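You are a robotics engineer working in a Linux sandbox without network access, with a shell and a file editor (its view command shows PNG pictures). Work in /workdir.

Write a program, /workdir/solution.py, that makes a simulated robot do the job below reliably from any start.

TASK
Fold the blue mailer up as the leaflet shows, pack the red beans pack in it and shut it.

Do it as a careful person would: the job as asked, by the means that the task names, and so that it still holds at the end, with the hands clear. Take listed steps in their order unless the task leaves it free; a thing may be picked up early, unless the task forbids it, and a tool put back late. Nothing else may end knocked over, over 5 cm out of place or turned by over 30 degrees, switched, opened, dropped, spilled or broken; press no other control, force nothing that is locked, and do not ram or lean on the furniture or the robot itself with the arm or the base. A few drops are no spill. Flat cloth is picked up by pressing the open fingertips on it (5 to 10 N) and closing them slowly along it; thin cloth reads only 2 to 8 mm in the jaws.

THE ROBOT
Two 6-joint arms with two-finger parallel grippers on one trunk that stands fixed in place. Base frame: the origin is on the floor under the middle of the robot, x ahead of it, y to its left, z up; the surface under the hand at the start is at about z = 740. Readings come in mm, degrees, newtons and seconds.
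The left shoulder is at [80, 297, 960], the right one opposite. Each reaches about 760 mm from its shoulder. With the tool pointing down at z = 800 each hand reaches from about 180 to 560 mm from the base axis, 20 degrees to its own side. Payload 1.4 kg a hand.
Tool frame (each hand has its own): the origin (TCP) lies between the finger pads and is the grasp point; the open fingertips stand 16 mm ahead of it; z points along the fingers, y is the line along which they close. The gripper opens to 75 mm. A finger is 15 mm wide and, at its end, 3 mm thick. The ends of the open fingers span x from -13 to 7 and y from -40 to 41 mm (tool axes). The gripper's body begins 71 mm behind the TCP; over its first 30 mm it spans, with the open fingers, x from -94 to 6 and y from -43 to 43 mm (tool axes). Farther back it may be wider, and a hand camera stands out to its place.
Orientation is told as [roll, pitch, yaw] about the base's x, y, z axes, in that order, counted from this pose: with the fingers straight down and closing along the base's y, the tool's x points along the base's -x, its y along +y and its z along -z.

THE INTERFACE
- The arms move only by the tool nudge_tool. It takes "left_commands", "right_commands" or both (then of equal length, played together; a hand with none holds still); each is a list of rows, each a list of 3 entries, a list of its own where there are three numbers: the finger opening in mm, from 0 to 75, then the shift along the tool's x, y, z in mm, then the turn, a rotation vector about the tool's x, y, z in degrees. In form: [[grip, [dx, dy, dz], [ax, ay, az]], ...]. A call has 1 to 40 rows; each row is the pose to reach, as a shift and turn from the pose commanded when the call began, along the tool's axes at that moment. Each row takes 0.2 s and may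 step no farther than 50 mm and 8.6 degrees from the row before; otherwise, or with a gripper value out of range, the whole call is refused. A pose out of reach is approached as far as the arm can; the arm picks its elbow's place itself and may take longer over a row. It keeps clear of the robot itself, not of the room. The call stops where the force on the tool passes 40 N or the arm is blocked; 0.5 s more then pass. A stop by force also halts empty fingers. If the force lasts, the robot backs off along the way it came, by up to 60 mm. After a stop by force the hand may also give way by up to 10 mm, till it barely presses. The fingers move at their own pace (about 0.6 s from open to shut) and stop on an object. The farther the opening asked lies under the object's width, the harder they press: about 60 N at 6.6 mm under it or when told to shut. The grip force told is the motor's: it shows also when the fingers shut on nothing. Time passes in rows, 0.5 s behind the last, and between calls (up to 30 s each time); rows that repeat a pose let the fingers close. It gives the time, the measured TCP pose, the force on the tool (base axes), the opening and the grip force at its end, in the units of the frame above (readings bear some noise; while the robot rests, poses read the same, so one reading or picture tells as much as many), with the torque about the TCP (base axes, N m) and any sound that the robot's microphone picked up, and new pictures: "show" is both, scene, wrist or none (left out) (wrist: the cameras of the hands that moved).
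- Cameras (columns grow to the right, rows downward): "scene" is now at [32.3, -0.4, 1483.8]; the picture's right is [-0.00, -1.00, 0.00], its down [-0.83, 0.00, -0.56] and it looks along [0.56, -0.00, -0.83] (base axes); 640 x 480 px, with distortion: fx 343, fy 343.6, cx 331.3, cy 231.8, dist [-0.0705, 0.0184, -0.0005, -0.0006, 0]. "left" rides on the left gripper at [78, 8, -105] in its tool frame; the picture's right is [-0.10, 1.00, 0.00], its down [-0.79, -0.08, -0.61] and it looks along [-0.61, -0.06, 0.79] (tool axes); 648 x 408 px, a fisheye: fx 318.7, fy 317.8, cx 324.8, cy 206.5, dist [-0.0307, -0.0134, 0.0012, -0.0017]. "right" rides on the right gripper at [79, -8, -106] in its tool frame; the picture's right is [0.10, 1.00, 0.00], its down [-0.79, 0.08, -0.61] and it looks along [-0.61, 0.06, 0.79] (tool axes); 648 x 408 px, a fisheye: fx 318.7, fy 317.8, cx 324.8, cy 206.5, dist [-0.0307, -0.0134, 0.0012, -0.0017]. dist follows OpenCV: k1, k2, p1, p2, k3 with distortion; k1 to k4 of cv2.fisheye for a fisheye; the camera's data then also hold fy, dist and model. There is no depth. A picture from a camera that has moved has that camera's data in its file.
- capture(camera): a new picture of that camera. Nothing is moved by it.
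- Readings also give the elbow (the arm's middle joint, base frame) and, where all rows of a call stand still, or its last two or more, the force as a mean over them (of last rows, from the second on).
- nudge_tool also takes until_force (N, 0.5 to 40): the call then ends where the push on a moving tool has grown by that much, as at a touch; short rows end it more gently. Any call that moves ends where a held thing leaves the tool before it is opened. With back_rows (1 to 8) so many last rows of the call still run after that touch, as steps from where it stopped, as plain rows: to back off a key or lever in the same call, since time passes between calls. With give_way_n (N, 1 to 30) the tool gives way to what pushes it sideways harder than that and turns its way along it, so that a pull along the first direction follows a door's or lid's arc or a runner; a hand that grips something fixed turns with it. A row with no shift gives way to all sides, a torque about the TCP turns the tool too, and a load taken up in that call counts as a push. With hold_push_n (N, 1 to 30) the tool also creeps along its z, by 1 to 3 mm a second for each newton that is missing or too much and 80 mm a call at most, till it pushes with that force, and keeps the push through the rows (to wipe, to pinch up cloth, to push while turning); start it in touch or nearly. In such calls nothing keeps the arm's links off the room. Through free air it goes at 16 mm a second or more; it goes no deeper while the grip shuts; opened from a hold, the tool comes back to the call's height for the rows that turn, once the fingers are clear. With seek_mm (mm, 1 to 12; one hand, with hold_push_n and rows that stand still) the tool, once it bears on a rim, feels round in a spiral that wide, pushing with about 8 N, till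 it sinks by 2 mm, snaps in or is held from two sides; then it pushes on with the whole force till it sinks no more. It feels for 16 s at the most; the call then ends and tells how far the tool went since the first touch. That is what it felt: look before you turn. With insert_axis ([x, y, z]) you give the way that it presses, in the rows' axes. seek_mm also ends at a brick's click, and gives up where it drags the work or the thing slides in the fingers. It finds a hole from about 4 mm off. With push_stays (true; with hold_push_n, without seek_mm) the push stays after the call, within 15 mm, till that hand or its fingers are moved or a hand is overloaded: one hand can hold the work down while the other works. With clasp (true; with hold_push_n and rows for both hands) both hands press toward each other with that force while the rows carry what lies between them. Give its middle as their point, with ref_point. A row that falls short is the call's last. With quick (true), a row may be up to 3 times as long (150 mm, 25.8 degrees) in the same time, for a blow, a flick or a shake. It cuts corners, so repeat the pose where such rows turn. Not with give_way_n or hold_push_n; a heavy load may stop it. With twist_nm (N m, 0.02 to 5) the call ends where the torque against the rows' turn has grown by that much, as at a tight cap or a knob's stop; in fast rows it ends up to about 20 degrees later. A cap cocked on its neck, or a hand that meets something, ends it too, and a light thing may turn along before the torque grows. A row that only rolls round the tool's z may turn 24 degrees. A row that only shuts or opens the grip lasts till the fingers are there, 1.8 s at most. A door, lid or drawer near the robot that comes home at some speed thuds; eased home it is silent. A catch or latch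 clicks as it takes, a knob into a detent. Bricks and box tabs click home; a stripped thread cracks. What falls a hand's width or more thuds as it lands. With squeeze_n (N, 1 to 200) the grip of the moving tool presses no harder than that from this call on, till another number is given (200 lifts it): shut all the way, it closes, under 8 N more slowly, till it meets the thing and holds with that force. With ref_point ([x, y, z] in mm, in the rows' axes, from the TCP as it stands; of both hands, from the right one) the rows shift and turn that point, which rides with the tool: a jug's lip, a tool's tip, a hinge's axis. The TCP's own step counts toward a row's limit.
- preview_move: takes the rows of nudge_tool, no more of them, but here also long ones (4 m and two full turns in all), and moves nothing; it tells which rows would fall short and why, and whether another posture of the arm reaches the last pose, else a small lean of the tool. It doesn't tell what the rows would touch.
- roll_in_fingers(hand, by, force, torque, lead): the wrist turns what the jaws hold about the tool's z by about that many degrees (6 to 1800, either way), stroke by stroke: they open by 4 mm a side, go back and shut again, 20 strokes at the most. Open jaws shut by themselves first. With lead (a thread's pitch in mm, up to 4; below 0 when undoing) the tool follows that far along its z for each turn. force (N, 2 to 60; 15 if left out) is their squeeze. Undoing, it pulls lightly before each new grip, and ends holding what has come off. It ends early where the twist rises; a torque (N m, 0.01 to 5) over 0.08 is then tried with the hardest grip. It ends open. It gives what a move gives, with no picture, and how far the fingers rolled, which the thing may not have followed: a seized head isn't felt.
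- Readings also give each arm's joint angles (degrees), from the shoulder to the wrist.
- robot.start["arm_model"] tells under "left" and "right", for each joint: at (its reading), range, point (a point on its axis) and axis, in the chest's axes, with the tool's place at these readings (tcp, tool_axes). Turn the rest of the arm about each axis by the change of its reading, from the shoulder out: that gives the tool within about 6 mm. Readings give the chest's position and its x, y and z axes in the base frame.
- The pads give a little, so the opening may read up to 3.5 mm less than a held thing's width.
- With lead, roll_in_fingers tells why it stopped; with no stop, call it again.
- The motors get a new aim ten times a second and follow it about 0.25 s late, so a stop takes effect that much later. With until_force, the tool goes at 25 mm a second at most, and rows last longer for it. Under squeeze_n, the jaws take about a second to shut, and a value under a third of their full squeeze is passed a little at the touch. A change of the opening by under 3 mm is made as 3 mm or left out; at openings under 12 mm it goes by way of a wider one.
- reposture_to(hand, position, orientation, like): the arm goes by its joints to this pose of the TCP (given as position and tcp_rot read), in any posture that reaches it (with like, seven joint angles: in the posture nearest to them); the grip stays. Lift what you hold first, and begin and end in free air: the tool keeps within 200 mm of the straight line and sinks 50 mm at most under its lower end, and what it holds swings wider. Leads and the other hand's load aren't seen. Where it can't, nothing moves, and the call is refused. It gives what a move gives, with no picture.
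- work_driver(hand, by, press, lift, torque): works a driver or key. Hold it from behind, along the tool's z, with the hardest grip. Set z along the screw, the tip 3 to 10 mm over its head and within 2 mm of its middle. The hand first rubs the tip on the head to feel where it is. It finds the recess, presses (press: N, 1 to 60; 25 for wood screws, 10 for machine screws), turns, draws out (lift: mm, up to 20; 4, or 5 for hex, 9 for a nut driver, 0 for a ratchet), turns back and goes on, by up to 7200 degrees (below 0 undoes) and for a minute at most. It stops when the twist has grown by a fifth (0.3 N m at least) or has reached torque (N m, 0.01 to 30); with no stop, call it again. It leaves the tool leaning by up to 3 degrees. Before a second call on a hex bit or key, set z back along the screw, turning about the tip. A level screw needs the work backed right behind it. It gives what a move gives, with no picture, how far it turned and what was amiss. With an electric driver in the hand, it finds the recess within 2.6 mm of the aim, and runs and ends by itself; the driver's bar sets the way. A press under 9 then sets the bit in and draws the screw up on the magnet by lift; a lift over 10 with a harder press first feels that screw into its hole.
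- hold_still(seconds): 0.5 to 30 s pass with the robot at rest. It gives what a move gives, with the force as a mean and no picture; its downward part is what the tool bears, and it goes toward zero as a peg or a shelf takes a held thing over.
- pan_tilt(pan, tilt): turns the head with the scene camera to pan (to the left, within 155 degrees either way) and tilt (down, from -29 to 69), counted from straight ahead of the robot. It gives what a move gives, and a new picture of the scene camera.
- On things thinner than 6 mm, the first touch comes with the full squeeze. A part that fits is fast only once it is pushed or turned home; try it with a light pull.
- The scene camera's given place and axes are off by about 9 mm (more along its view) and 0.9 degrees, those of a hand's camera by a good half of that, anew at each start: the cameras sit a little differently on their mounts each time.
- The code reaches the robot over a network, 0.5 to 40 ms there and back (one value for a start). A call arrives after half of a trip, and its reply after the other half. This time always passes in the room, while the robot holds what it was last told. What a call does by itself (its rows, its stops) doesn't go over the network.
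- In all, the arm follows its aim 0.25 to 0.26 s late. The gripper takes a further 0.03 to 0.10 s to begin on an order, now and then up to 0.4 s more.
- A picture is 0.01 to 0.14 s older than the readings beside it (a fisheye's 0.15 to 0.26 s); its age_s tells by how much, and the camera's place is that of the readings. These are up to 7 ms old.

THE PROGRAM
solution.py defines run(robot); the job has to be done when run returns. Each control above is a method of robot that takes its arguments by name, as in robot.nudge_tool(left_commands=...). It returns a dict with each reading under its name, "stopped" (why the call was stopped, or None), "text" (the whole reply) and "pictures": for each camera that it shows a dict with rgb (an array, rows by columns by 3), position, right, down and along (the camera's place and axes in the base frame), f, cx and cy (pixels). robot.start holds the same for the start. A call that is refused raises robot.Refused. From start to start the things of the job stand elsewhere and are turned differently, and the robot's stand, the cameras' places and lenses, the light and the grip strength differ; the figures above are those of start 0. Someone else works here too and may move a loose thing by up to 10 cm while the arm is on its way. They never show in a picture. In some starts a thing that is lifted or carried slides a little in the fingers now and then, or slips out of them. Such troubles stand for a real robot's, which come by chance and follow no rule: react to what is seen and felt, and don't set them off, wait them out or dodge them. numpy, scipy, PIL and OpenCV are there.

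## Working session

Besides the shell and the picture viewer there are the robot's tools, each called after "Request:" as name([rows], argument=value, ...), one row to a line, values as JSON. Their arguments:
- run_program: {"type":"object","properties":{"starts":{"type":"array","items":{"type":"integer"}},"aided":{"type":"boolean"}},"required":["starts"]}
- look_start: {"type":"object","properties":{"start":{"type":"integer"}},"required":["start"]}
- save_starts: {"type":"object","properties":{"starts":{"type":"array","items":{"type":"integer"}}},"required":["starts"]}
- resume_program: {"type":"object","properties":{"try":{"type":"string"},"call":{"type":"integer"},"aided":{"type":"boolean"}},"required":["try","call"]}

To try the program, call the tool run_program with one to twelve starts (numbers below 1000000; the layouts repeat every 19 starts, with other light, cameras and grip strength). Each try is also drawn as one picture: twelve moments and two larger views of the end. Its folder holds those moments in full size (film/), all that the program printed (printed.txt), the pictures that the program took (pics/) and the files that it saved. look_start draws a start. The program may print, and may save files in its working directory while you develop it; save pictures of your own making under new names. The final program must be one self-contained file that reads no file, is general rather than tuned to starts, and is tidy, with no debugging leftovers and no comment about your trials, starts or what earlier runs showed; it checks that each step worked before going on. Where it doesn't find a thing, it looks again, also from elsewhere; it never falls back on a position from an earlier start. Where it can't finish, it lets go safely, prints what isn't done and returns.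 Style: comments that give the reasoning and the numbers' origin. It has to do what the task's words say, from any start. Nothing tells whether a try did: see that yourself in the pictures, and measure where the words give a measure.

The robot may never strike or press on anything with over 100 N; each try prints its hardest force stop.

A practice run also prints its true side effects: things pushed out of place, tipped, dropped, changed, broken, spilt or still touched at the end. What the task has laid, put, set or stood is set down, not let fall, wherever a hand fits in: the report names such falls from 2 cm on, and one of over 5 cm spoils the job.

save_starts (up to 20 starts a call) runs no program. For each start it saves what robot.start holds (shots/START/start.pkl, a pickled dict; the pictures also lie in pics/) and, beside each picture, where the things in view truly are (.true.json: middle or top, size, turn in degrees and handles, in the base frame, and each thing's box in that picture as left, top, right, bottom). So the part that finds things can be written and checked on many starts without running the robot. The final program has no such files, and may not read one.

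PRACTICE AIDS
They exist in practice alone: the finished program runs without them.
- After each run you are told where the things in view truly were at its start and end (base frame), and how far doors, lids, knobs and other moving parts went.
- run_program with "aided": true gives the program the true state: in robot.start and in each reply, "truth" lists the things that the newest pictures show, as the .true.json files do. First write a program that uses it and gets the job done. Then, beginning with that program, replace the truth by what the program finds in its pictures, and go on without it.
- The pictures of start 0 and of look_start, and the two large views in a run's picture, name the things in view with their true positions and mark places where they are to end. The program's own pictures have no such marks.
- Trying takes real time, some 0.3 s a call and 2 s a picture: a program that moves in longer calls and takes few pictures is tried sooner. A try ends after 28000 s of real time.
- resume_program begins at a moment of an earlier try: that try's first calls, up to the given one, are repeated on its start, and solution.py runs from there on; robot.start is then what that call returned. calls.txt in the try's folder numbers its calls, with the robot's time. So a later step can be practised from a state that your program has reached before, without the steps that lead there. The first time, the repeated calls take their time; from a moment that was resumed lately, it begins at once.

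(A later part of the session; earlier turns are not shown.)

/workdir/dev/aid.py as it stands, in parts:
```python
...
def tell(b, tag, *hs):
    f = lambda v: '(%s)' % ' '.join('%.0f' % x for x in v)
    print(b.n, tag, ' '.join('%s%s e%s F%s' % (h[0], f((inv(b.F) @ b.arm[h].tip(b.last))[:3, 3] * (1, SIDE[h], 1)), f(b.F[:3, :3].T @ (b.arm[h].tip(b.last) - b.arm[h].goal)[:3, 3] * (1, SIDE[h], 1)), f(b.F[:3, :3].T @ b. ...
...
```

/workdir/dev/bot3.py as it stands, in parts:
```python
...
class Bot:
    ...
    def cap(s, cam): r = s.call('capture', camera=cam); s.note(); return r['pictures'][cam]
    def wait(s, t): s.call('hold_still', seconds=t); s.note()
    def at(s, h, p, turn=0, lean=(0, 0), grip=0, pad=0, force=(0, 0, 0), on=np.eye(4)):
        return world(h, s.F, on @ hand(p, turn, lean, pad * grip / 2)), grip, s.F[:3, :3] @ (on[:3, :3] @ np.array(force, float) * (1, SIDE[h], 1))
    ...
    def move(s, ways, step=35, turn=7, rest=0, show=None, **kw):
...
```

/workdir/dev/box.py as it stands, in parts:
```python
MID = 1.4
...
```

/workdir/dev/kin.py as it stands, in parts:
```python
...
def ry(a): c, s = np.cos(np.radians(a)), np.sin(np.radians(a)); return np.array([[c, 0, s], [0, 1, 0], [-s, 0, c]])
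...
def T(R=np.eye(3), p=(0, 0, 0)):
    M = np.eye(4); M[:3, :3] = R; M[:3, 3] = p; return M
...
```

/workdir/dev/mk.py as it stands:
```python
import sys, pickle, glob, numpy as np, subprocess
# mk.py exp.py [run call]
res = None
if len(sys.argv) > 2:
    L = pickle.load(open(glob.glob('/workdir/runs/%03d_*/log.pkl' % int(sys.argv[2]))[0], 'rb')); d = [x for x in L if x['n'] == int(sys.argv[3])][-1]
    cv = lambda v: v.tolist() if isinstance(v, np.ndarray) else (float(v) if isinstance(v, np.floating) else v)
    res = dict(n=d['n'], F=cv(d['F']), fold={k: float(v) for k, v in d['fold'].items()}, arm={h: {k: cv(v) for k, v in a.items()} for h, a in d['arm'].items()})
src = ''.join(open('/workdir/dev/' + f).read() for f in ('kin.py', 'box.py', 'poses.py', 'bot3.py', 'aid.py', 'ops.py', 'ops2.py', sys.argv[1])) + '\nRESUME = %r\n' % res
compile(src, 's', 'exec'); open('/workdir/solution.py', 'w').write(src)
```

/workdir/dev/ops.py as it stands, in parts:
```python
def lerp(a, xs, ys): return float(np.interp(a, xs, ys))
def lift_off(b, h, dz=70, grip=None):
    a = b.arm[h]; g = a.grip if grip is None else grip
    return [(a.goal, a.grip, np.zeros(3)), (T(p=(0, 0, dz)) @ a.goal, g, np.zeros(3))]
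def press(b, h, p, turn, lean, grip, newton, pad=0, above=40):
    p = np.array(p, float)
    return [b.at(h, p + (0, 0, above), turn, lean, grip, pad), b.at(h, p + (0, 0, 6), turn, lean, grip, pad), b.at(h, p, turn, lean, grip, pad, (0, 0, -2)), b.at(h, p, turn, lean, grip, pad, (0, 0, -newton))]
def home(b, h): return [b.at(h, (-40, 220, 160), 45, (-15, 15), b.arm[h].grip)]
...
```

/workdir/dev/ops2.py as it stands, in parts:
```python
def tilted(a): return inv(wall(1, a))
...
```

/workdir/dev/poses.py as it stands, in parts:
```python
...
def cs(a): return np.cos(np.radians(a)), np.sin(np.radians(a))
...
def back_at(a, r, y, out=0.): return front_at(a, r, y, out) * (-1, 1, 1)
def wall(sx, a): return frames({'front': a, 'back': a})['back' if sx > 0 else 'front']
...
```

Request:
resume_program(try="018_start18", call=8, aided=true)

```text
start 18: the program ran to its end; ended at 64 s after 25 calls; force stops 0; side effects: none; picture: runs/038_start18/film.png
truly, at the start (base frame, mm): blue mailer middle [321.0, 96.0, 741.0], turned -74.0 degrees; red beans pack middle [412.0, -306.0, 758.0], turned -111.0 degrees; blue mailer inside top [325.0, 97.0, 743.0], turned -74.0 degrees; carrying knob middle [332.0, -491.0, 755.0], turned -90.0 degrees; blue mailer left outer wall middle [287.0, 221.0, 741.0], turned to -0.0 degrees (shut 90.0, open 0.0); toothpick cup middle [352.0, -571.0, 774.0], turned -90.0 degrees; blue mailer front wall middle [239.0, 73.0, 741.0], turned to 0.0 degrees (shut 90.0, open 0.0); blue mailer left front ear middle [209.0, 188.0, 741.0], turned to -0.0 degrees (shut 90.0, open 0.0); blue mailer back wall middle [404.0, 119.0, 741.0], turned to -0.0 degrees (shut 90.0, open 0.0); blue mailer left back ear middle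 [371.0, 233.0, 741.0], turned to 0.0 degrees (shut 90.0, open 0.0); blue mailer left wall top middle [277.0, 255.0, 741.0], turned to 0.0 degrees (shut 90.0, open 0.0); cayenne shaker middle [422.0, -501.0, 774.0], turned -90.0 degrees; blue mailer left inner wall middle [268.0, 288.0, 741.0], turned to 0.0 degrees (shut 90.0, open 0.0); blue mailer right outer wall middle [356.0, -29.0, 741.0], turned to -0.0 degrees (shut 90.0, open 0.0); blue mailer lid middle [485.0, 141.0, 741.0], turned to -0.0 degrees (shut 90.0, open 0.0); blue mailer left lid wing middle [455.0, 247.0, 741.0], turned to 0.0 degrees (shut 90.0, open 0.0)
truly, at the end (base frame, mm): blue mailer middle [338.0, 64.0, 760.0], turned -88.0 degrees; red beans pack middle [412.0, -306.0, 758.0], turned -111.0 degrees; blue mailer inside top [342.0, 64.0, 760.0], turned -88.0 degrees; blue mailer front wall middle [291.0, 62.0, 810.0], turned to 77.7 degrees (shut 90.0, open 0.0); blue mailer left front ear middle [286.0, 181.0, 809.0], turned to -1.1 degrees (shut 90.0, open 0.0); blue mailer left outer wall middle [333.0, 194.0, 760.0], turned to 0.3 degrees (shut 90.0, open 0.0); blue mailer right front ear middle [295.0, -56.0, 809.0], turned to -1.1 degrees (shut 90.0, open 0.0); blue mailer left wall top middle [331.0, 229.0, 761.0], turned to 4.0 degrees (shut 90.0, open 0.0); blue mailer right inner wall middle [346.0, -135.0, 761.0], turned to -0.0 degrees (shut 90.0, open 0.0); blue mailer right wall top middle [345.0, -101.0, 761.0], turned to 0.1 degrees (shut 90.0, open 0.0); blue mailer left inner wall middle [337.0, 257.0, 779.0], turned to 34.0 degrees (shut 90.0, open 0.0); blue mailer back wall middle [420.0, 68.0, 742.0], turned to 20.1 degrees (shut 90.0, open 0.0); blue mailer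 right outer wall middle [343.0, -66.0, 760.0], turned to 0.2 degrees (shut 90.0, open 0.0); blue mailer left back ear middle [414.0, 186.0, 742.0], turned to 0.0 degrees (shut 90.0, open 0.0); blue mailer right back ear middle [423.0, -51.0, 742.0], turned to 0.5 degrees (shut 90.0, open 0.0); blue mailer lid middle [504.0, 71.0, 742.0], turned to -0.3 degrees (shut 90.0, open 0.0)
truly, parts that move: blue mailer left outer wall turns from 90 (shut) to 0 (open) degrees: -0 at the start, -0 to 14.4 on the way, 0.3 at the end; blue mailer front wall turns from 90 (shut) to 0 (open) degrees: 0 at the start, 0 to 142.9 on the way, 77.7 at the end; blue mailer left front ear turns from 90 (shut) to 0 (open) degrees: -0 at the start, -13.5 to -0 on the way, -1.1 at the end; blue mailer back wall turns from 90 (shut) to 0 (open) degrees: -0 at the start, -0 to 56.4 on the way, 20.1 at the end; blue mailer left back ear turns from 90 (shut) to 0 (open) degrees: 0 at the start, -0.9 to 0 on the way, 0 at the end; blue mailer left wall top turns from 90 (shut) to 0 (open) degrees: 0 at the start, 0 to 16.7 on the way, 4 at the end; blue mailer left inner wall turns from 90 (shut) to 0 (open) degrees: 0 at the start, 0 to 67.6 on the way, 34 at the end; blue mailer right outer wall turns from 90 (shut) to 0 (open) degrees: -0 at the start, -0 to 4.7 on the way, 0.2 at the end
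11 curled l(0 182 48) e(0 -3 1) F(-3 6 4) | M(336 61 742)1 t0 liw=40 lwt=17 
12 free l(-4 215 33) e(-2 0 -1) F(-2 -0 2) | liw=16 lwt=4 
13 upright l(3 157 41) e(3 3 1) F(4 3 1) | liw=67 low=7 lwt=17 
grip 2.1 59.1
14 pinched l(3 168 42) e(3 4 2) F(-1 1 -0) | lwt=15 
15 tilted l(35 168 66) e(3 4 2) F(-5 1 -0) r(65 31 -1) e(-7 6 -6) F(-1 0 26) | M(341 61 765)1 t26 bw=26 liw=62 low=14 lwt=14 row=4 
18 open l(13 166 99) e(-0 2 -0) F(-2 1 -1) | M(336 61 748)1 t7 bw=7 liw=34 low=1 lwt=4 row=2 
20 raised l(2 32 135) e(-10 -1 -4) F(-7 2 0) | M(360 62 787)1 t56 bw=56 fw=12 low=3 rbe=-1 row=5 
grip 2.3 58.8
21 pinched l(-16 33 121) e(-10 0 -9) F(1 -3 0) | M(359 62 787)1 t55 bw=55 fw=13 
23 down l(-30 32 105) e(8 -1 2) F(2 -1 3) | M(356 62 779)2 t43 bw=42 fw=30 low=1 rbe=0 row=1 
24 down l(-51 32 35) e(3 -1 -1) F(0 -1 4) | M(340 61 742)2 t1 bw=24 fw=89 
25 over l(-35 33 28) e(2 -0 -3) F(-4 2 6) | M(340 61 741)1 t0 fw=120 
26 over l(-30 33 25) e(3 0 -3) F(-4 1 7) | fw=130 
27 over l(-27 33 22) e(2 0 -2) F(-5 2 6) | fw=137 lfe=-1 rfe=-1 row=0 
28 over l(-24 33 23) e(3 -0 2) F(-6 2 8) | M(341 60 743)1 t2 fw=141 lfe=-7 rfe=-7 
30 held l(-24 33 20) e(3 -0 -2) F(-4 -0 6) | M(341 61 741)1 t0 bw=20 fw=143 lfe=-14 rfe=-14 
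33 free l(-57 34 91) e(1 1 -0) F(-0 0 -2) | M(338 64 760)2 t20 fw=78 lfe=-1 rfe=-1 
real 132
```

```bash
cd /workdir/dev
cat > e13.py <<'E'
def held(b, w, a, f, g=0, down=0, r=34, y=33): return b.at(w, (0, 0, 0), 90, (0, 38), g, on=tilted(a) @ wall(-1, f) @ T(ry(-90), (-54.1 - r, y, MID)))[0], g, np.array([0, 0, -down])
def back_pusher(b, w, a, newton=1.3):
    r = lerp(a, (100, 140), (190, 110)); c, s = cs(a); f = newton * 190 / r
    return b.at(w, back_at(a, r, 55, lerp(a, (40, 90, 130), (20, 10, 3))), 0, (lerp(a, (60, 120), (-25, 5)), lerp(a, (80, 130), (62, 45))), force=(-f * s, 0, f * c))
def work(b):
    w, h = 'right', 'left'; b.tag = 'hold'
    b.wait(10); b.cap(h); tell(b, 'held', h)
    b.move({h: [held(b, h, 0, f, 0, 6) for f in (135, 120, 105, 88)] + [held(b, h, 0, 86, 0, 10)]}, show='wrist'); tell(b, 'back', h); b.fold = dict(front=86, back=22, innerL=38); b.tag = 'under'
    p = np.array([232, 55, 40])
    b.move({w: [b.at(w, p + (-20, 130, 70), 0, (-25, 50)), b.at(w, p + (0, 60, 0), 0, (-25, 62)), b.at(w, p, 0, (-25, 62))]}, show='scene'); tell(b, 'under', w); b.tag = 'lift'; b.fold['back'] = 0
    for A in (range(22, 53, 10), range(62, 103, 10)):
        b.move({w: [back_pusher(b, w, a) for a in A]}, show='scene'); tell(b, 'lift', w, h)
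    b.move({w: [back_pusher(b, w, a, k) for a, k in ((90, 1), (75, .7), (60, .3), (45, 0))]}); b.fold['back'] = 50; b.tag = 'swap'
    b.move({h: [held(b, h, 0, 86, 0, 0), held(b, h, 0, 86, 36)]}, rest=2)
    b.move({h: [held(b, h, 0, 86, 36, r=90), b.at(h, (-30, 130, 100), 45, (0, 30), 10)] + press(b, h, (15, 152, 5), 0, (0, 30), 0, 25, above=70)}, show='scene'); tell(b, 'side', h); b.tag = 'over'; b.fold['back'] = 0
    for A in (range(55, 96, 10), range(105, 126, 10), (133, 140), (147,)):
        b.move({w: [back_pusher(b, w, a, lerp(a, (50, 100), (0, 1.3))) for a in A]}, show='scene'); tell(b, 'over', w, h)
    b.wait(8); b.cap('scene'); tell(b, 'held', w)
    b.move({w: [back_pusher(b, w, a, lerp(a, (85, 147), (0, 1.3))) for a in range(135, 69, -13)] + [b.at(w, (110, 170, 190), 0, (-20, 55))]}, show='scene'); tell(b, 'free', w); b.fold['back'] = 85; b.tag = 'away'
    b.move({w: home(b, w), h: lift_off(b, h) + home(b, h)}, show='scene'); tell(b, 'free', w)
E
python3 mk.py e13.py 38 28; python3 dry.py
```

```text
real 0
sim time 53
hold l n12 J16: 
under r n14 J36: fing/tuck -2@13, fing/lid -1@13
lift r n22 J40: 
swap l n29 J27: tip/front -1@0, fing/front -1@0, tip/outerL 1@22
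over r n33 J37: 
away r n20 J41: 
away l n20 J41: tip/outerL 1@0
```

Request:
resume_program(try="038_start18", call=28, aided=true)

```text
start 18: the program ran to its end; ended at 109 s after 17 calls; force stops 0; side effects: none; picture: runs/039_start18/film.png
truly, at the start (base frame, mm): blue mailer middle [321.0, 96.0, 741.0], turned -74.0 degrees; red beans pack middle [412.0, -306.0, 758.0], turned -111.0 degrees; blue mailer inside top [325.0, 97.0, 743.0], turned -74.0 degrees; carrying knob middle [332.0, -491.0, 755.0], turned -90.0 degrees; blue mailer left outer wall middle [287.0, 221.0, 741.0], turned to -0.0 degrees (shut 90.0, open 0.0); toothpick cup middle [352.0, -571.0, 774.0], turned -90.0 degrees; blue mailer front wall middle [239.0, 73.0, 741.0], turned to 0.0 degrees (shut 90.0, open 0.0); blue mailer left front ear middle [209.0, 188.0, 741.0], turned to -0.0 degrees (shut 90.0, open 0.0); blue mailer back wall middle [404.0, 119.0, 741.0], turned to -0.0 degrees (shut 90.0, open 0.0); blue mailer left back ear middle [371.0, 233.0, 741.0], turned to 0.0 degrees (shut 90.0, open 0.0); blue mailer left wall top middle [277.0, 255.0, 741.0], turned to 0.0 degrees (shut 90.0, open 0.0); cayenne shaker middle [422.0, -501.0, 774.0], turned -90.0 degrees; blue mailer left inner wall middle [268.0, 288.0, 741.0], turned to 0.0 degrees (shut 90.0, open 0.0); blue mailer right outer wall middle [356.0, -29.0, 741.0], turned to -0.0 degrees (shut 90.0, open 0.0); blue mailer lid middle [485.0, 141.0, 741.0], turned to -0.0 degrees (shut 90.0, open 0.0); blue mailer left lid wing middle [455.0, 247.0, 741.0], turned to 0.0 degrees (shut 90.0, open 0.0)
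truly, at the end (base frame, mm): blue mailer middle [324.0, 64.0, 742.0], turned -91.0 degrees; red beans pack middle [412.0, -306.0, 758.0], turned -111.0 degrees; blue mailer inside top [328.0, 64.0, 743.0], turned -91.0 degrees; blue mailer left inner wall middle [328.0, 256.0, 762.0], turned to 35.2 degrees (shut 90.0, open 0.0); blue mailer right lid wing middle [394.0, -48.0, 856.0], turned to 1.4 degrees (shut 90.0, open 0.0); blue mailer left lid wing middle [400.0, 173.0, 855.0], turned to 0.1 degrees (shut 90.0, open 0.0); blue mailer left front ear middle [269.0, 184.0, 771.0], turned to -1.5 degrees (shut 90.0, open 0.0); blue mailer right inner wall middle [319.0, -135.0, 742.0], turned to -0.0 degrees (shut 90.0, open 0.0); blue mailer right front ear middle [264.0, -53.0, 771.0], turned to -1.3 degrees (shut 90.0, open 0.0); blue mailer left wall top middle [328.0, 229.0, 742.0], turned to 5.2 degrees (shut 90.0, open 0.0); blue mailer right wall top middle [320.0, -101.0, 742.0], turned to 0.1 degrees (shut 90.0, open 0.0); blue mailer left outer wall middle [327.0, 194.0, 742.0], turned to -0.0 degrees (shut 90.0, open 0.0); blue mailer right back ear middle [381.0, -56.0, 771.0], turned to -0.9 degrees (shut 90.0, open 0.0); blue mailer right outer wall middle [321.0, -66.0, 741.0], turned to 0.0 degrees (shut 90.0, open 0.0); blue mailer left back ear middle [386.0, 182.0, 771.0], turned to -0.9 degrees (shut 90.0, open 0.0); blue mailer tuck flap middle [410.0, 62.0, 935.0], turned to 0.3 degrees (shut 90.0, open 0.0)
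truly, parts that move: blue mailer left outer wall turns from 90 (shut) to 0 (open) degrees: -0 at the start, -0.1 to 12.1 on the way, -0 at the end; blue mailer front wall turns from 90 (shut) to 0 (open) degrees: 0 at the start, 0 to 142.8 on the way, 84.5 at the end; blue mailer left front ear turns from 90 (shut) to 0 (open) degrees: -0 at the start, -13.4 to -0 on the way, -1.5 at the end; blue mailer back wall turns from 90 (shut) to 0 (open) degrees: -0 at the start, -0 to 138.3 on the way, 79.6 at the end; blue mailer left back ear turns from 90 (shut) to 0 (open) degrees: 0 at the start, -5.4 to 0 on the way, -0.9 at the end; blue mailer left wall top turns from 90 (shut) to 0 (open) degrees: 0 at the start, 0 to 16.7 on the way, 5.2 at the end; blue mailer left inner wall turns from 90 (shut) to 0 (open) degrees: 0 at the start, 0 to 68.2 on the way, 35.2 at the end; blue mailer right outer wall turns from 90 (shut) to 0 (open) degrees: -0 at the start, -0 to 5.2 on the way, 0 at the end
30 held l(-24 33 20) e(3 -0 -1) F(-4 2 7) | M(341 60 741)1 t0 bw=21 fw=143 lfe=-13 liw=35 lwt=4 rfe=-13 
31 back l(-56 35 33) e(1 2 -2) F(3 -1 7) | M(338 64 741)2 t0 fw=86 lfe=-1 rfe=-1 
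32 under r(232 57 42) e(0 2 2) F(-0 1 1) | 
33 lift r(186 56 141) e(1 1 1) F(6 -0 -2) l(-56 35 33) e(0 2 -2) F(2 0 6) | M(336 64 753)3 t12 bw=35 fw=98 low=2 l=2 row=2 
34 lift r(34 56 189) e(11 1 4) F(9 -0 1) l(-58 35 33) e(-1 2 -2) F(1 -1 6) | M(327 63 771)2 t32 bw=59 fw=119 l=6 rlw=3 
37 side l(13 155 -0) e(-2 3 -5) F(1 0 25) | M(324 65 754)-1 t5 bw=36 fw=84 lwt=5 l=2 rlw=1 
38 over r(44 57 186) e(-2 2 -6) F(4 0 -1) l(13 155 -1) e(-2 3 -6) F(1 1 25) | M(324 64 746)-1 t3 bw=86 lbe=-1 l=8 
39 over r(-28 58 116) e(-5 3 -2) F(1 -0 2) l(13 155 -1) e(-2 3 -6) F(1 -1 23) | M(324 64 742)-1 t0 bw=118 low=0 
40 over r(-34 56 72) e(-6 1 -2) F(2 1 3) l(13 155 -1) e(-2 3 -6) F(-1 -0 25) | bw=135 l=7 row=0 
41 over r(-35 55 66) e(2 -0 2) F(3 0 5) l(13 155 -1) e(-2 3 -6) F(-0 -1 24) | bw=137 lbe=-3 l=9 rbe=-2 
43 held r(-36 55 65) e(1 -0 1) F(2 0 3) | bw=138 lbe=-5 l=8 rbe=-5 
44 free r(108 171 187) e(-2 1 -3) F(-4 -0 -2) | bw=80 lbe=-1 l=1 rbe=-1 
45 free r(-41 221 161) e(-1 1 1) F(3 -1 0) | 
real 136
```

```bash
cd /workdir/dev
cut -c1-200 ../runs/012_start18/printed.txt; for i in 009 010 011; do echo $i; cut -c1-170 ../runs/${i}_start18/printed.txt | tail -12; done
```

```text
7 free r [  -2.5 -217.9    9. ] e[-2.5 -0.7 -1.9] F[-1.1  0.4  1.8] | M[322.0, 98.0, 741.0] -75.0 t0 riw=14 rwt=6
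8 roll95 r [  -3.4 -147.2   54.7] e[-3.4 -6.2 -2.2] F[-3.7 -4.9  0.2] | M[322.0, 98.0, 741.0] -75.0 t0 riw=46 rwt=23 row=13
9 roll145 r [  -3.  -117.2   31.1] e[ -3.  -12.2  -7.1] F[-4.1 -3.6  1.8] | M[322.0, 98.0, 741.0] -75.0 t0 riw=120 row=3 rwt=21
10 roll165 r [  -2.7 -110.    18.8] e[ -2.7 -12.1  -4.8] F[ 0.5 -1.3  2.5] | M[322.0, 98.0, 741.0] -75.0 t0 riw=144 rwt=19
11 roll180 r [  -3. -108.   10.] e[ -3.  -11.8  -1.6] F[ 0.4 -1.7  4.7] | M[322.0, 98.0, 741.0] -75.0 t0 riw=154 rwt=24
12 press r [  -3.3 -107.6    8.8] e[ -3.3 -11.4  -2.8] F[-2.4 -3.5  8.5] | M[322.0, 98.0, 741.0] -75.0 t0 riw=154 rwt=26
14 free r [  -0.6 -167.9   49.9] e[-0.6 -1.7 -2.9] F[ 2.7  0.7 -2.1] | M[322.0, 98.0, 741.0] -75.0 t0 riw=91 rwt=12
16 at fold r [  -0.3 -125.3    5.2] e[-0.3  5.7  1.7] F[-4.4 -6.2  1.2] | M[322.0, 99.0, 741.0] -75.0 t0 riw=91 rwt=12
17 root35 r [   0.6 -119.6   34.5] e[ 0.6 -7.8 -5.2] F[-0.4 -4.6 -2. ] | M[322.0, 99.0, 741.0] -75.0 t0 riw=91 row=23 rwt=12
18 root65 r [  0.3 -86.7  58.7] e[ 0.3 -2.  -0.4] F[-1.6 -2.7 -0.4] | M[322.0, 99.0, 741.0] -75.0 t0 riw=91 rwt=12 row=61
19 root95 r [  0.2 -59.8  64.2] e[0.2 0.5 1.9] F[ 2.4 -1.7  2.2] | M[322.0, 99.0, 741.0] -75.0 t0 riw=91 rwt=12 row=91
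22 pinch50 57.8 0.3 r [ -1.7 -78.1  50.4] e[-1.7 -0.8 -3.1] F[-3.7 -1.6  1.3] | M[322.0, 99.0, 741.0] -75.0 t0 riw=98 rwt=11 row=78
23 pinch45 43.1 0.6 r [ -1.1 -72.   43.2] e[-1.1  5.9  3.2] F[-4.3 -4.8 -0.3] | M[322.0, 99.0, 741.0] -75.0 t0 riw=106 rwt=13 row=92
24 pinch42 42.6 1.1 r [  0.3 -72.3  30.4] e[0.3 6.7 6.4] F[-4.4 -5.   2.1] | M[322.0, 99.0, 741.0] -75.0 t0 riw=120 row=92 rwt=15
25 pinch30 28.3 1.1 r [  0.7 -80.8  22.1] e[0.7 4.2 4.1] F[3.8 0.7 2.8] | M[322.0, 99.0, 741.0] -75.0 t0 riw=137 row=90 rwt=17
26 pinch20 19.9 0.8 r [  0.8 -85.7  17.8] e[0.8 4.3 1.8] F[2.9 1.6 0.8] | M[322.0, 99.0, 741.0] -75.0 t0 riw=146 row=89 rwt=18
27 pinch12 11.6 0.9 r [  0.8 -89.5  17. ] e[0.8 4.5 1. ] F[ 0.3 -0.6 -0.7] | M[322.0, 99.0, 741.0] -75.0 t0 row=89 riw=154 rwt=19
28 pinch5 5.3 58.2 r [  0.7 -92.   16.8] e[0.7 3.  0.8] F[2.9 1.8 0.8] | M[322.0, 99.0, 741.0] -75.0 t0 row=90 riw=154 rwt=26
31 free r [  2.1 -97.   95.8] e[ 2.1 -2.  -0.2] F[ 4.6  2.  -0.2] | M[322.0, 99.0, 741.0] -75.0 t0 riw=93 rwt=12 row=49
real 115.45925831794739
009
    try: work(b, F)
         ~~~~^^^^^^
  File "solution.py", line 174, in work
    b.go(fl=(0, 0, 0)); b.go(L((0, -10, 40)), Rr((100, -200, 90), 8)); b.go(L((170, 0, 40)), Rr((180, -155, 40), 8))
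                                                                       ~~~~^^^^^^^^^^^^^^^^^^^^^^^^^^^^^^^^^^^^^^^^^
  File "solution.py", line 125, in go
    path[h].append(s.a[h].command(between(w[i - 1], w[i], k / n), force[h][i - 1] * (1 - t) + force[h][i] * t))
                   ~~~~~~~~~~~~~~^^^^^^^^^^^^^^^^^^^^^^^^^^^^^^^^^^^^^^^^^^^^^^^^^^^^^^^^^^^^^^^^^^^^^^^^^^^^^
  File "solution.py", line 96, in command
    if np.isnan(c).any() or min((c - LO).min(), (HI - c).min()) < .5: raise RuntimeError('out of reach %s %s %s' % (s.h, M[:3, 3], c))
                                                                      ^^^^^^^^^^^^^^^^^^^^^^^^^^^^^^^^^^^^^^^^^^^^^^^^^^^^^^^^^^^^^^^^
RuntimeError: out of reach right [479.3 -40.  820.5] [nan nan nan nan nan nan]
010
13 free r [   0.3 -249.8   24.6] e[ 0.3  0.2 -1.4] F[-3.1  2.1  0.7] | M[322.0, 96.0, 741.0] -74.0 t0 riw=18 rwt=6 row=26
15 push100 r [ -1.8 -93.5  40.8] e[-1.8 -4.5 -6.9] F[ 2.3 -1.4 -0.6] | M[322.0, 96.0, 741.0] -74.0 t0 rwt=6 row=96 riw=18
16 free r [  -0.2 -248.    25.8] e[-0.2  2.  -0.2] F[-3.9  1.7  2. ] | M[322.0, 96.0, 741.0] -74.0 t0 riw=18 rwt=6 row=45
18 push130 r [ -0.1 -67.4  37. ] e[-0.1 -2.8  0.7] F[-0.4 -2.5  2.1] | M[322.0, 96.0, 741.0] -74.0 t0 row=128 rwt=6 riw=18
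19 free r [  -1.3 -249.7   26.2] e[-1.3  0.3  0.2] F[-6.   2.4  1.4] | M[322.0, 96.0, 741.0] -74.0 t0 row=63 rwt=6 riw=18
 STOP stopped in row 3 (right hand): the force on the tool passed its limit at 40 N (the readings are from after the stop); the commanded pose is now the measured one
21 away r [   1.1 -232.8   25.3] e[ 1.1 -2.8 -0.7] F[ 3.5 -0.1 -3.7] | M[322.0, 96.0, 741.0] -74.0 t0 rwt=6 row=63 riw=18
22 later r [   3.3 -233.8   27. ] e[ 3.3 -3.8  1. ] F[ 0.9 -0.1 -0.4] | M[322.0, 96.0, 741.0] -74.0 t0 rwt=6 row=63 riw=18
23 later r [   4.1 -234.4   27.8] e[ 4.1 -4.4  1.8] F[ 0.9  0.  -1.2] | M[322.0, 96.0, 741.0] -74.0 t0 rwt=6 row=63 riw=17
24 push r [  2.2 -69.8  37.1] e[ 2.2 -5.2  0.7] F[-0.1 -2.3  3.1] | M[322.0, 96.0, 741.0] -75.0 t0 row=125 rwt=6 riw=17
24 held r [  1.9 -68.5  36.5] e[ 1.9 -3.9  0.1] F[-0.4 -1.1  2.5] | M[322.0, 97.0, 741.0] -75.0 t0 row=126 rwt=6 riw=17
25 free r [   2.4 -252.    29.1] e[ 2.4 -2.   3.1] F[-4.1  1.   0.8] | M[321.0, 97.0, 741.0] -75.0 t0 row=73 rwt=6 riw=17
011
110 [25] M[322.0, 96.0, 741.0] -74.0 t0 rwt=6 row=108 riw=17 -> M[322.0, 96.0, 741.0] -74.0 t0 rwt=6 row=63 riw=17
110 [30, 20] M[322.0, 96.0, 741.0] -74.0 t0 rwt=6 row=108 riw=17 -> M[322.0, 96.0, 741.0] -75.0 t0 rwt=6 row=63 riw=17
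110 [30, 30, 30] M[322.0, 96.0, 741.0] -75.0 t0 rwt=6 row=109 riw=17 -> M[322.0, 96.0, 741.0] -75.0 t0 rwt=6 row=64 riw=17
30 push l [ 0.3  2.5 -1.3] e[ 0.3  2.5 -3.3] F[-0.8 -0.4 15.2] | r [ -0.5 -67.3  36.1] e[-0.5 -2.7 -0.3] F[-4.6 -1.9  0.5] | M[322.0, 96.0, 741.0] -75.0 t0 rwt=6 row=129 
32 push l [ 1.2 50.6  0.1] e[ 1.2  0.6 -1.9] F[ 0.6 -3.5  3.8] | r [ -0.3 -59.   26.8] e[-0.3 -3.6  0.4] F[-3.3 -2.2  0.8] | M[311.0, 133.0, 741.0] -76.0 t0 row=92 rwt=5 
34 let go l [  1.3 129.9  59.6] e[ 1.3 -0.1 -0.4] F[ 1.9 -0.2 -3.1] | r [ -1.  -57.7  26.1] e[-1.  -2.3 -0.3] F[-3.4 -1.5  0.9] | M[309.0, 143.0, 742.0] -77.0 t0 row=77 r
35 push r [ -1.1 -51.7  18.7] e[-1.1 -0.9  0.2] F[-2.3 -1.5  0.6] | M[307.0, 150.0, 742.0] -77.0 t0 row=81 rwt=5 riw=17
36 push r [  0.8 -47.7  10.9] e[0.8 0.1 0.9] F[-3.  -2.3  1.2] | M[307.0, 150.0, 742.0] -77.0 t0 row=84 rwt=5 riw=17
37 push r [  0.3 -45.6   1.6] e[0.3 0.6 0.5] F[-6.5 -3.4  1.7] | M[307.0, 150.0, 742.0] -77.0 t0 row=87 rwt=5 riw=17
38 push r [  0.6 -45.2  -1.7] e[0.6 0.8 3.6] F[-2.8 -3.2  5.1] | M[307.0, 150.0, 742.0] -77.0 t0 row=88 rwt=5 riw=17
39 push r [  0.  -46.1  -3.2] e[ 0.  -0.1  2.2] F[-4.4 -3.7 11.2] | M[307.0, 150.0, 742.0] -77.0 t0 row=88 rwt=5 riw=17
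40 free r [  -1.2 -124.3   39.5] e[-1.2 -0.3 -2.1] F[ 2.7 -0.5 -1.6] | M[307.0, 151.0, 742.0] -77.0 t0 rwt=5 riw=17 row=68
```

View /workdir/runs/039_start18/pics/045_scene.png

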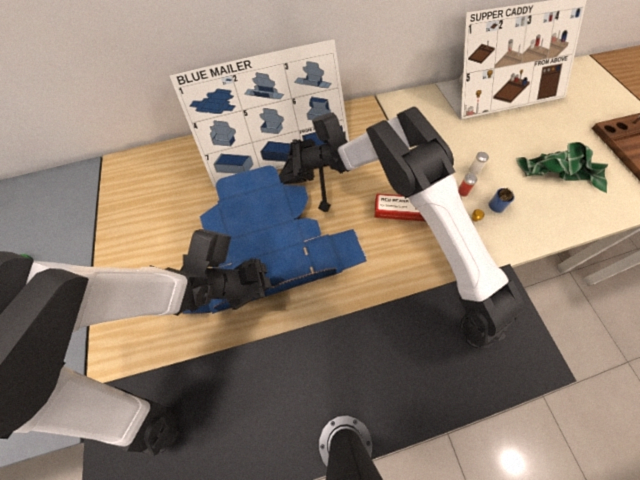

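```bash
cd /workdir/dev && ls && cat kin.py box.py poses.py
```

```text
aid.py
all0.png
all1.png
avg.npy
base0.py
bot.py
bot2.py
bot3.py
box.py
cal18.pkl
capfit.py
caps.pkl
caps.py
dry.py
e1.py
e10.py
e11.py
e12.py
e13.py
e2.py
e3.py
e4.py
e5.py
e6.py
e7.py
e8.py
e9.py
geo.py
handpic.py
kin.py
lay.py
leaf.png
lg.py
mk.py
mk.sh
ops.py
ops2.py
over.py
p.sh
plan.py
poses.py
t.py
util.py
v.png
vis.py
import numpy as np, cv2
from scipy.spatial.transform import Rotation as Rot
np.set_printoptions(suppress=True, precision=1, linewidth=200)
R0 = np.diag([-1., 1., -1.])
def rpy(r, p, y): return Rot.from_euler('xyz', [r, p, y], degrees=True).as_matrix() @ R0
def torpy(R): return Rot.from_matrix(R @ R0).as_euler('xyz', degrees=True)
def rx(a): c, s = np.cos(np.radians(a)), np.sin(np.radians(a)); return np.array([[1, 0, 0], [0, c, -s], [0, s, c]])
def ry(a): c, s = np.cos(np.radians(a)), np.sin(np.radians(a)); return np.array([[c, 0, s], [0, 1, 0], [-s, 0, c]])
def rz(a): c, s = np.cos(np.radians(a)), np.sin(np.radians(a)); return np.array([[c, -s, 0], [s, c, 0], [0, 0, 1]])
def T(R=np.eye(3), p=(0, 0, 0)):
    M = np.eye(4); M[:3, :3] = R; M[:3, 3] = p; return M
def inv(M): return T(M[:3, :3].T, -M[:3, :3].T @ M[:3, 3])
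def app(M, P): return np.asarray(P, float) @ M[:3, :3].T + M[:3, 3]
def exp6(v): return T(Rot.from_rotvec(v[3:], degrees=True).as_matrix(), v[:3])
def log6(M): return np.r_[M[:3, 3], Rot.from_matrix(M[:3, :3]).as_rotvec(degrees=True)]
SIDE = {'left': 1., 'right': -1.}
LO = np.array([-148, -88, 2, -88, 2, -118.]); HI = np.array([173, 118, 175, 88, 178, 118.])
G = dict(z=960., r=20., a=264., b=245., c=60., d=73.9, e=166.4, f=44.)
def links(h, q, G=G):
    s = SIDE[h]
    A = T(rz(-s * q[0]), (60, 300 * s, G['z']))
    B = A @ T(ry(q[1]), (G['r'], 0, 0))
    C = B @ T(ry(q[2]), (0, 0, G['a']))
    D = C @ T(ry(q[3]), (-G['c'], 0, G['b']))
    E = D @ T(rx(-s * (q[4] - 90)), (0, 0, G['d']))
    F = E @ T(rz(-s * q[5]))
    return [A, B, C, D, E, F, F @ T(p=(G['f'], 0, G['e']))]
def fk(h, q): return links(h, q)[-1]
def ik(h, M):
    s = SIDE[h]
    W = app(M, (-G['f'], 0, -G['e'])) - (60, 300 * s, G['z'])
    yaw = np.degrees(np.arctan2(W[1], W[0])); Ra = rz(-yaw)
    W = Ra @ W; z = Ra @ M[:3, 2]
    q5 = 90 + s * np.degrees(np.arcsin(np.clip(z[1], -1, 1)))
    tot = np.degrees(np.arctan2(z[0], z[2])) % 360
    u = W[0] - G['r'] - G['d'] * np.sin(np.radians(tot)); v = W[2] - G['d'] * np.cos(np.radians(tot))
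    L2 = np.hypot(G['b'], G['c']); c = (u * u + v * v - G['a'] ** 2 - L2 ** 2) / (2 * G['a'] * L2)
    if abs(c) > 1: return np.full(6, np.nan)
    el = np.arccos(c)
    q2 = np.degrees(np.arctan2(u, v) - np.arctan2(L2 * np.sin(el), G['a'] + L2 * np.cos(el)))
    q3 = np.degrees(el + np.arctan2(G['c'], G['b']))
    Rr = (ry(tot) @ rx(-s * (q5 - 90))).T @ Ra @ M[:3, :3]
    return np.array([-s * yaw, q2, q3, tot - q2 - q3, q5, -s * np.degrees(np.arctan2(Rr[1, 0], Rr[0, 0]))])
def margin(h, M):
    q = ik(h, M)
    return -99. if np.isnan(q[0]) else float(min((q - LO).min(), (HI - q).min()))
def joints(r, h): return np.array(r[h + '_joint angles'], float)[[0, 1, 3, 4, 5, 6]]
def pose(r, h): return T(rpy(*r[h + '_tcp_rot']), r[h + '_position'])
def campose(c):
    U, _, V = np.linalg.svd(np.c_[c['right'], c['down'], c['along']]); return T(U @ V, c['position'])
def project(c, C, P):
    X = app(inv(C), P); k = c['dist']
    if c['model'] == 'fisheye':
        r = np.hypot(X[..., 0], X[..., 1]) + 1e-9; t = np.arctan2(r, X[..., 2]); t2 = np.minimum(t * t, 2.2)
        m = t * (1 + t2 * (k[0] + t2 * (k[1] + t2 * (k[2] + t2 * k[3])))) / r
        x, y = X[..., 0] * m, X[..., 1] * m
    else:
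        zz = np.maximum(X[..., 2], 1.); a, b = X[..., 0] / zz, X[..., 1] / zz; r2 = np.minimum(a * a + b * b, 3.)
        m = 1 + r2 * (k[0] + r2 * (k[1] + r2 * k[4]))
        x = a * m + 2 * k[2] * a * b + k[3] * (r2 + 2 * a * a); y = b * m + k[2] * (r2 + 2 * b * b) + 2 * k[3] * a * b
    return np.stack([c['cx'] + c['f'] * x, c['cy'] + c['fy'] * y], -1)
def rays(c, uv):
    uv = np.asarray(uv, float).reshape(-1, 2); x = (uv[:, 0] - c['cx']) / c['f']; y = (uv[:, 1] - c['cy']) / c['fy']; k = c['dist']
    if c['model'] == 'fisheye':
        d = np.hypot(x, y) + 1e-9; t = d.copy()
        for _ in range(8): t2 = t * t; t = d / (1 + t2 * (k[0] + t2 * (k[1] + t2 * (k[2] + t2 * k[3]))))
        return np.c_[np.sin(t) * x / d, np.sin(t) * y / d, np.cos(t)]
    u = cv2.undistortPoints(np.c_[x, y].reshape(-1, 1, 2), np.eye(3), np.array(k, float)).reshape(-1, 2)
    v = np.c_[u, np.ones(len(u))]; return v / np.linalg.norm(v, axis=1, keepdims=True)
def onplane(c, C, uv, z):
    d = rays(c, uv) @ C[:3, :3].T; return C[:3, 3] + d * ((z - C[2, 3]) / d[:, 2])[:, None]
AXIS = [2, 1, 1, 1, 0, 2]
def jac(h, q, point=(0, 0, 0)):
    L = links(h, q); s = SIDE[h]; p = app(L[-1], point); J = np.zeros((6, 6))
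    for i, sg in enumerate([-s, 1, 1, 1, -s, -s]):
        a = L[i][:3, AXIS[i]] * sg; J[:3, i] = np.cross(a, p - L[i][:3, 3]) / 1000; J[3:, i] = a
    return J
MID = 1.4
def whole(half): return half + [(x, -y) for x, y in half[::-1]]
EAR = [(57.5, 94.8), (114.2, 94.8), (114.2, 97.5), (112.9, 119.7), (98.7, 144.4), (61.3, 144.4)]
PANELS = {
    'floor': (None, None, whole([(-54.1, 98.2), (54.1, 98.2)])),
    'front': ('floor', ('-x', -54.1), whole([(-54.1, 94.8), (-116.7, 94.8), (-116.7, 11), (-113, 9.5), (-108, 5), (-106.7, .1)])),
    'back': ('floor', ('+x', 54.1), whole([(54.1, 94.8), (116.9, 94.8)])),
    'lid': ('back', ('+x', 116.9), whole([(116.9, 86.8), (221, 86.8)])),
    'tuck': ('lid', ('+x', 221), whole([(221, 82), (258, 81.8), (267.5, 78.7), (274.2, 71.7), (277.5, 62)]))}
for s, t in ((1, 'L'), (-1, 'R')):
    for name, parent, y, outline in (
            ('fear', 'front', 94.8, [(-x, y) for x, y in EAR]), ('bear', 'back', 94.8, EAR),
            ('wing', 'lid', 86.8, [(119.5, 86.8), (123.7, 101.8), (130.9, 113.2), (141.7, 124.5), (163.5, 140.2), (195.5, 140.3), (214.6, 86.8)]),
            ('outer', 'floor', 98.2, [(-55, 98.2), (-55, 161.2), (55, 161.2), (55, 98.2)]),
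            ('top', 'outer' + t, 161.2, [(-52, 161.2), (-51, 168.1), (51, 168.1), (52, 161.2)]),
            ('inner', 'top' + t, 168.1, [(-51, 168.1), (-47.9, 228.5), (47.9, 228.5), (51, 168.1)])):
        PANELS[name + t] = (parent, ('+y' if s > 0 else '-y', s * y), [(a, s * b) for a, b in outline])
def frames(fold):
    out = {}
    for name, (parent, hinge, _) in PANELS.items():
        if parent is None: out[name] = np.eye(4); continue
        way, where = hinge; a = fold.get(name, 0.) * (1 if way[0] == '+' else -1)
        R, p = (ry(-a), np.array([where, 0, MID])) if way[1] == 'x' else (rx(a), np.array([0, where, MID]))
        out[name] = out[parent] @ T(R, p - R @ p)
    return out
MIRROR = np.diag([1., -1, 1, 1])
def cs(a): return np.cos(np.radians(a)), np.sin(np.radians(a))
def hand(p, turn=0, lean=(0, 0), pad=0):
    R = Rot.from_rotvec((-lean[1], lean[0], 0), degrees=True).as_matrix() @ rz(-turn) @ R0
    return T(R, p) @ T(p=(0, -pad, 0))
def world(h, F, M): return F @ (M if h == 'left' else MIRROR @ M @ MIRROR)
def front_at(a, r, y, out=0.):
    c, s = cs(a); return np.array([-54.1 - r * c - out * s, y, MID + r * s - out * c])
def back_at(a, r, y, out=0.): return front_at(a, r, y, out) * (-1, 1, 1)
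def wall(sx, a): return frames({'front': a, 'back': a})['back' if sx > 0 else 'front']
def flap_at(x, y0, r, a, z0=.5):
    c, s = cs(a); return np.array([x, y0 + r * c, z0 + r * s])
def flap_force(a, P, Q):
    c, s = cs(a); return (0, -P * c - Q * s, Q * c - P * s)
```

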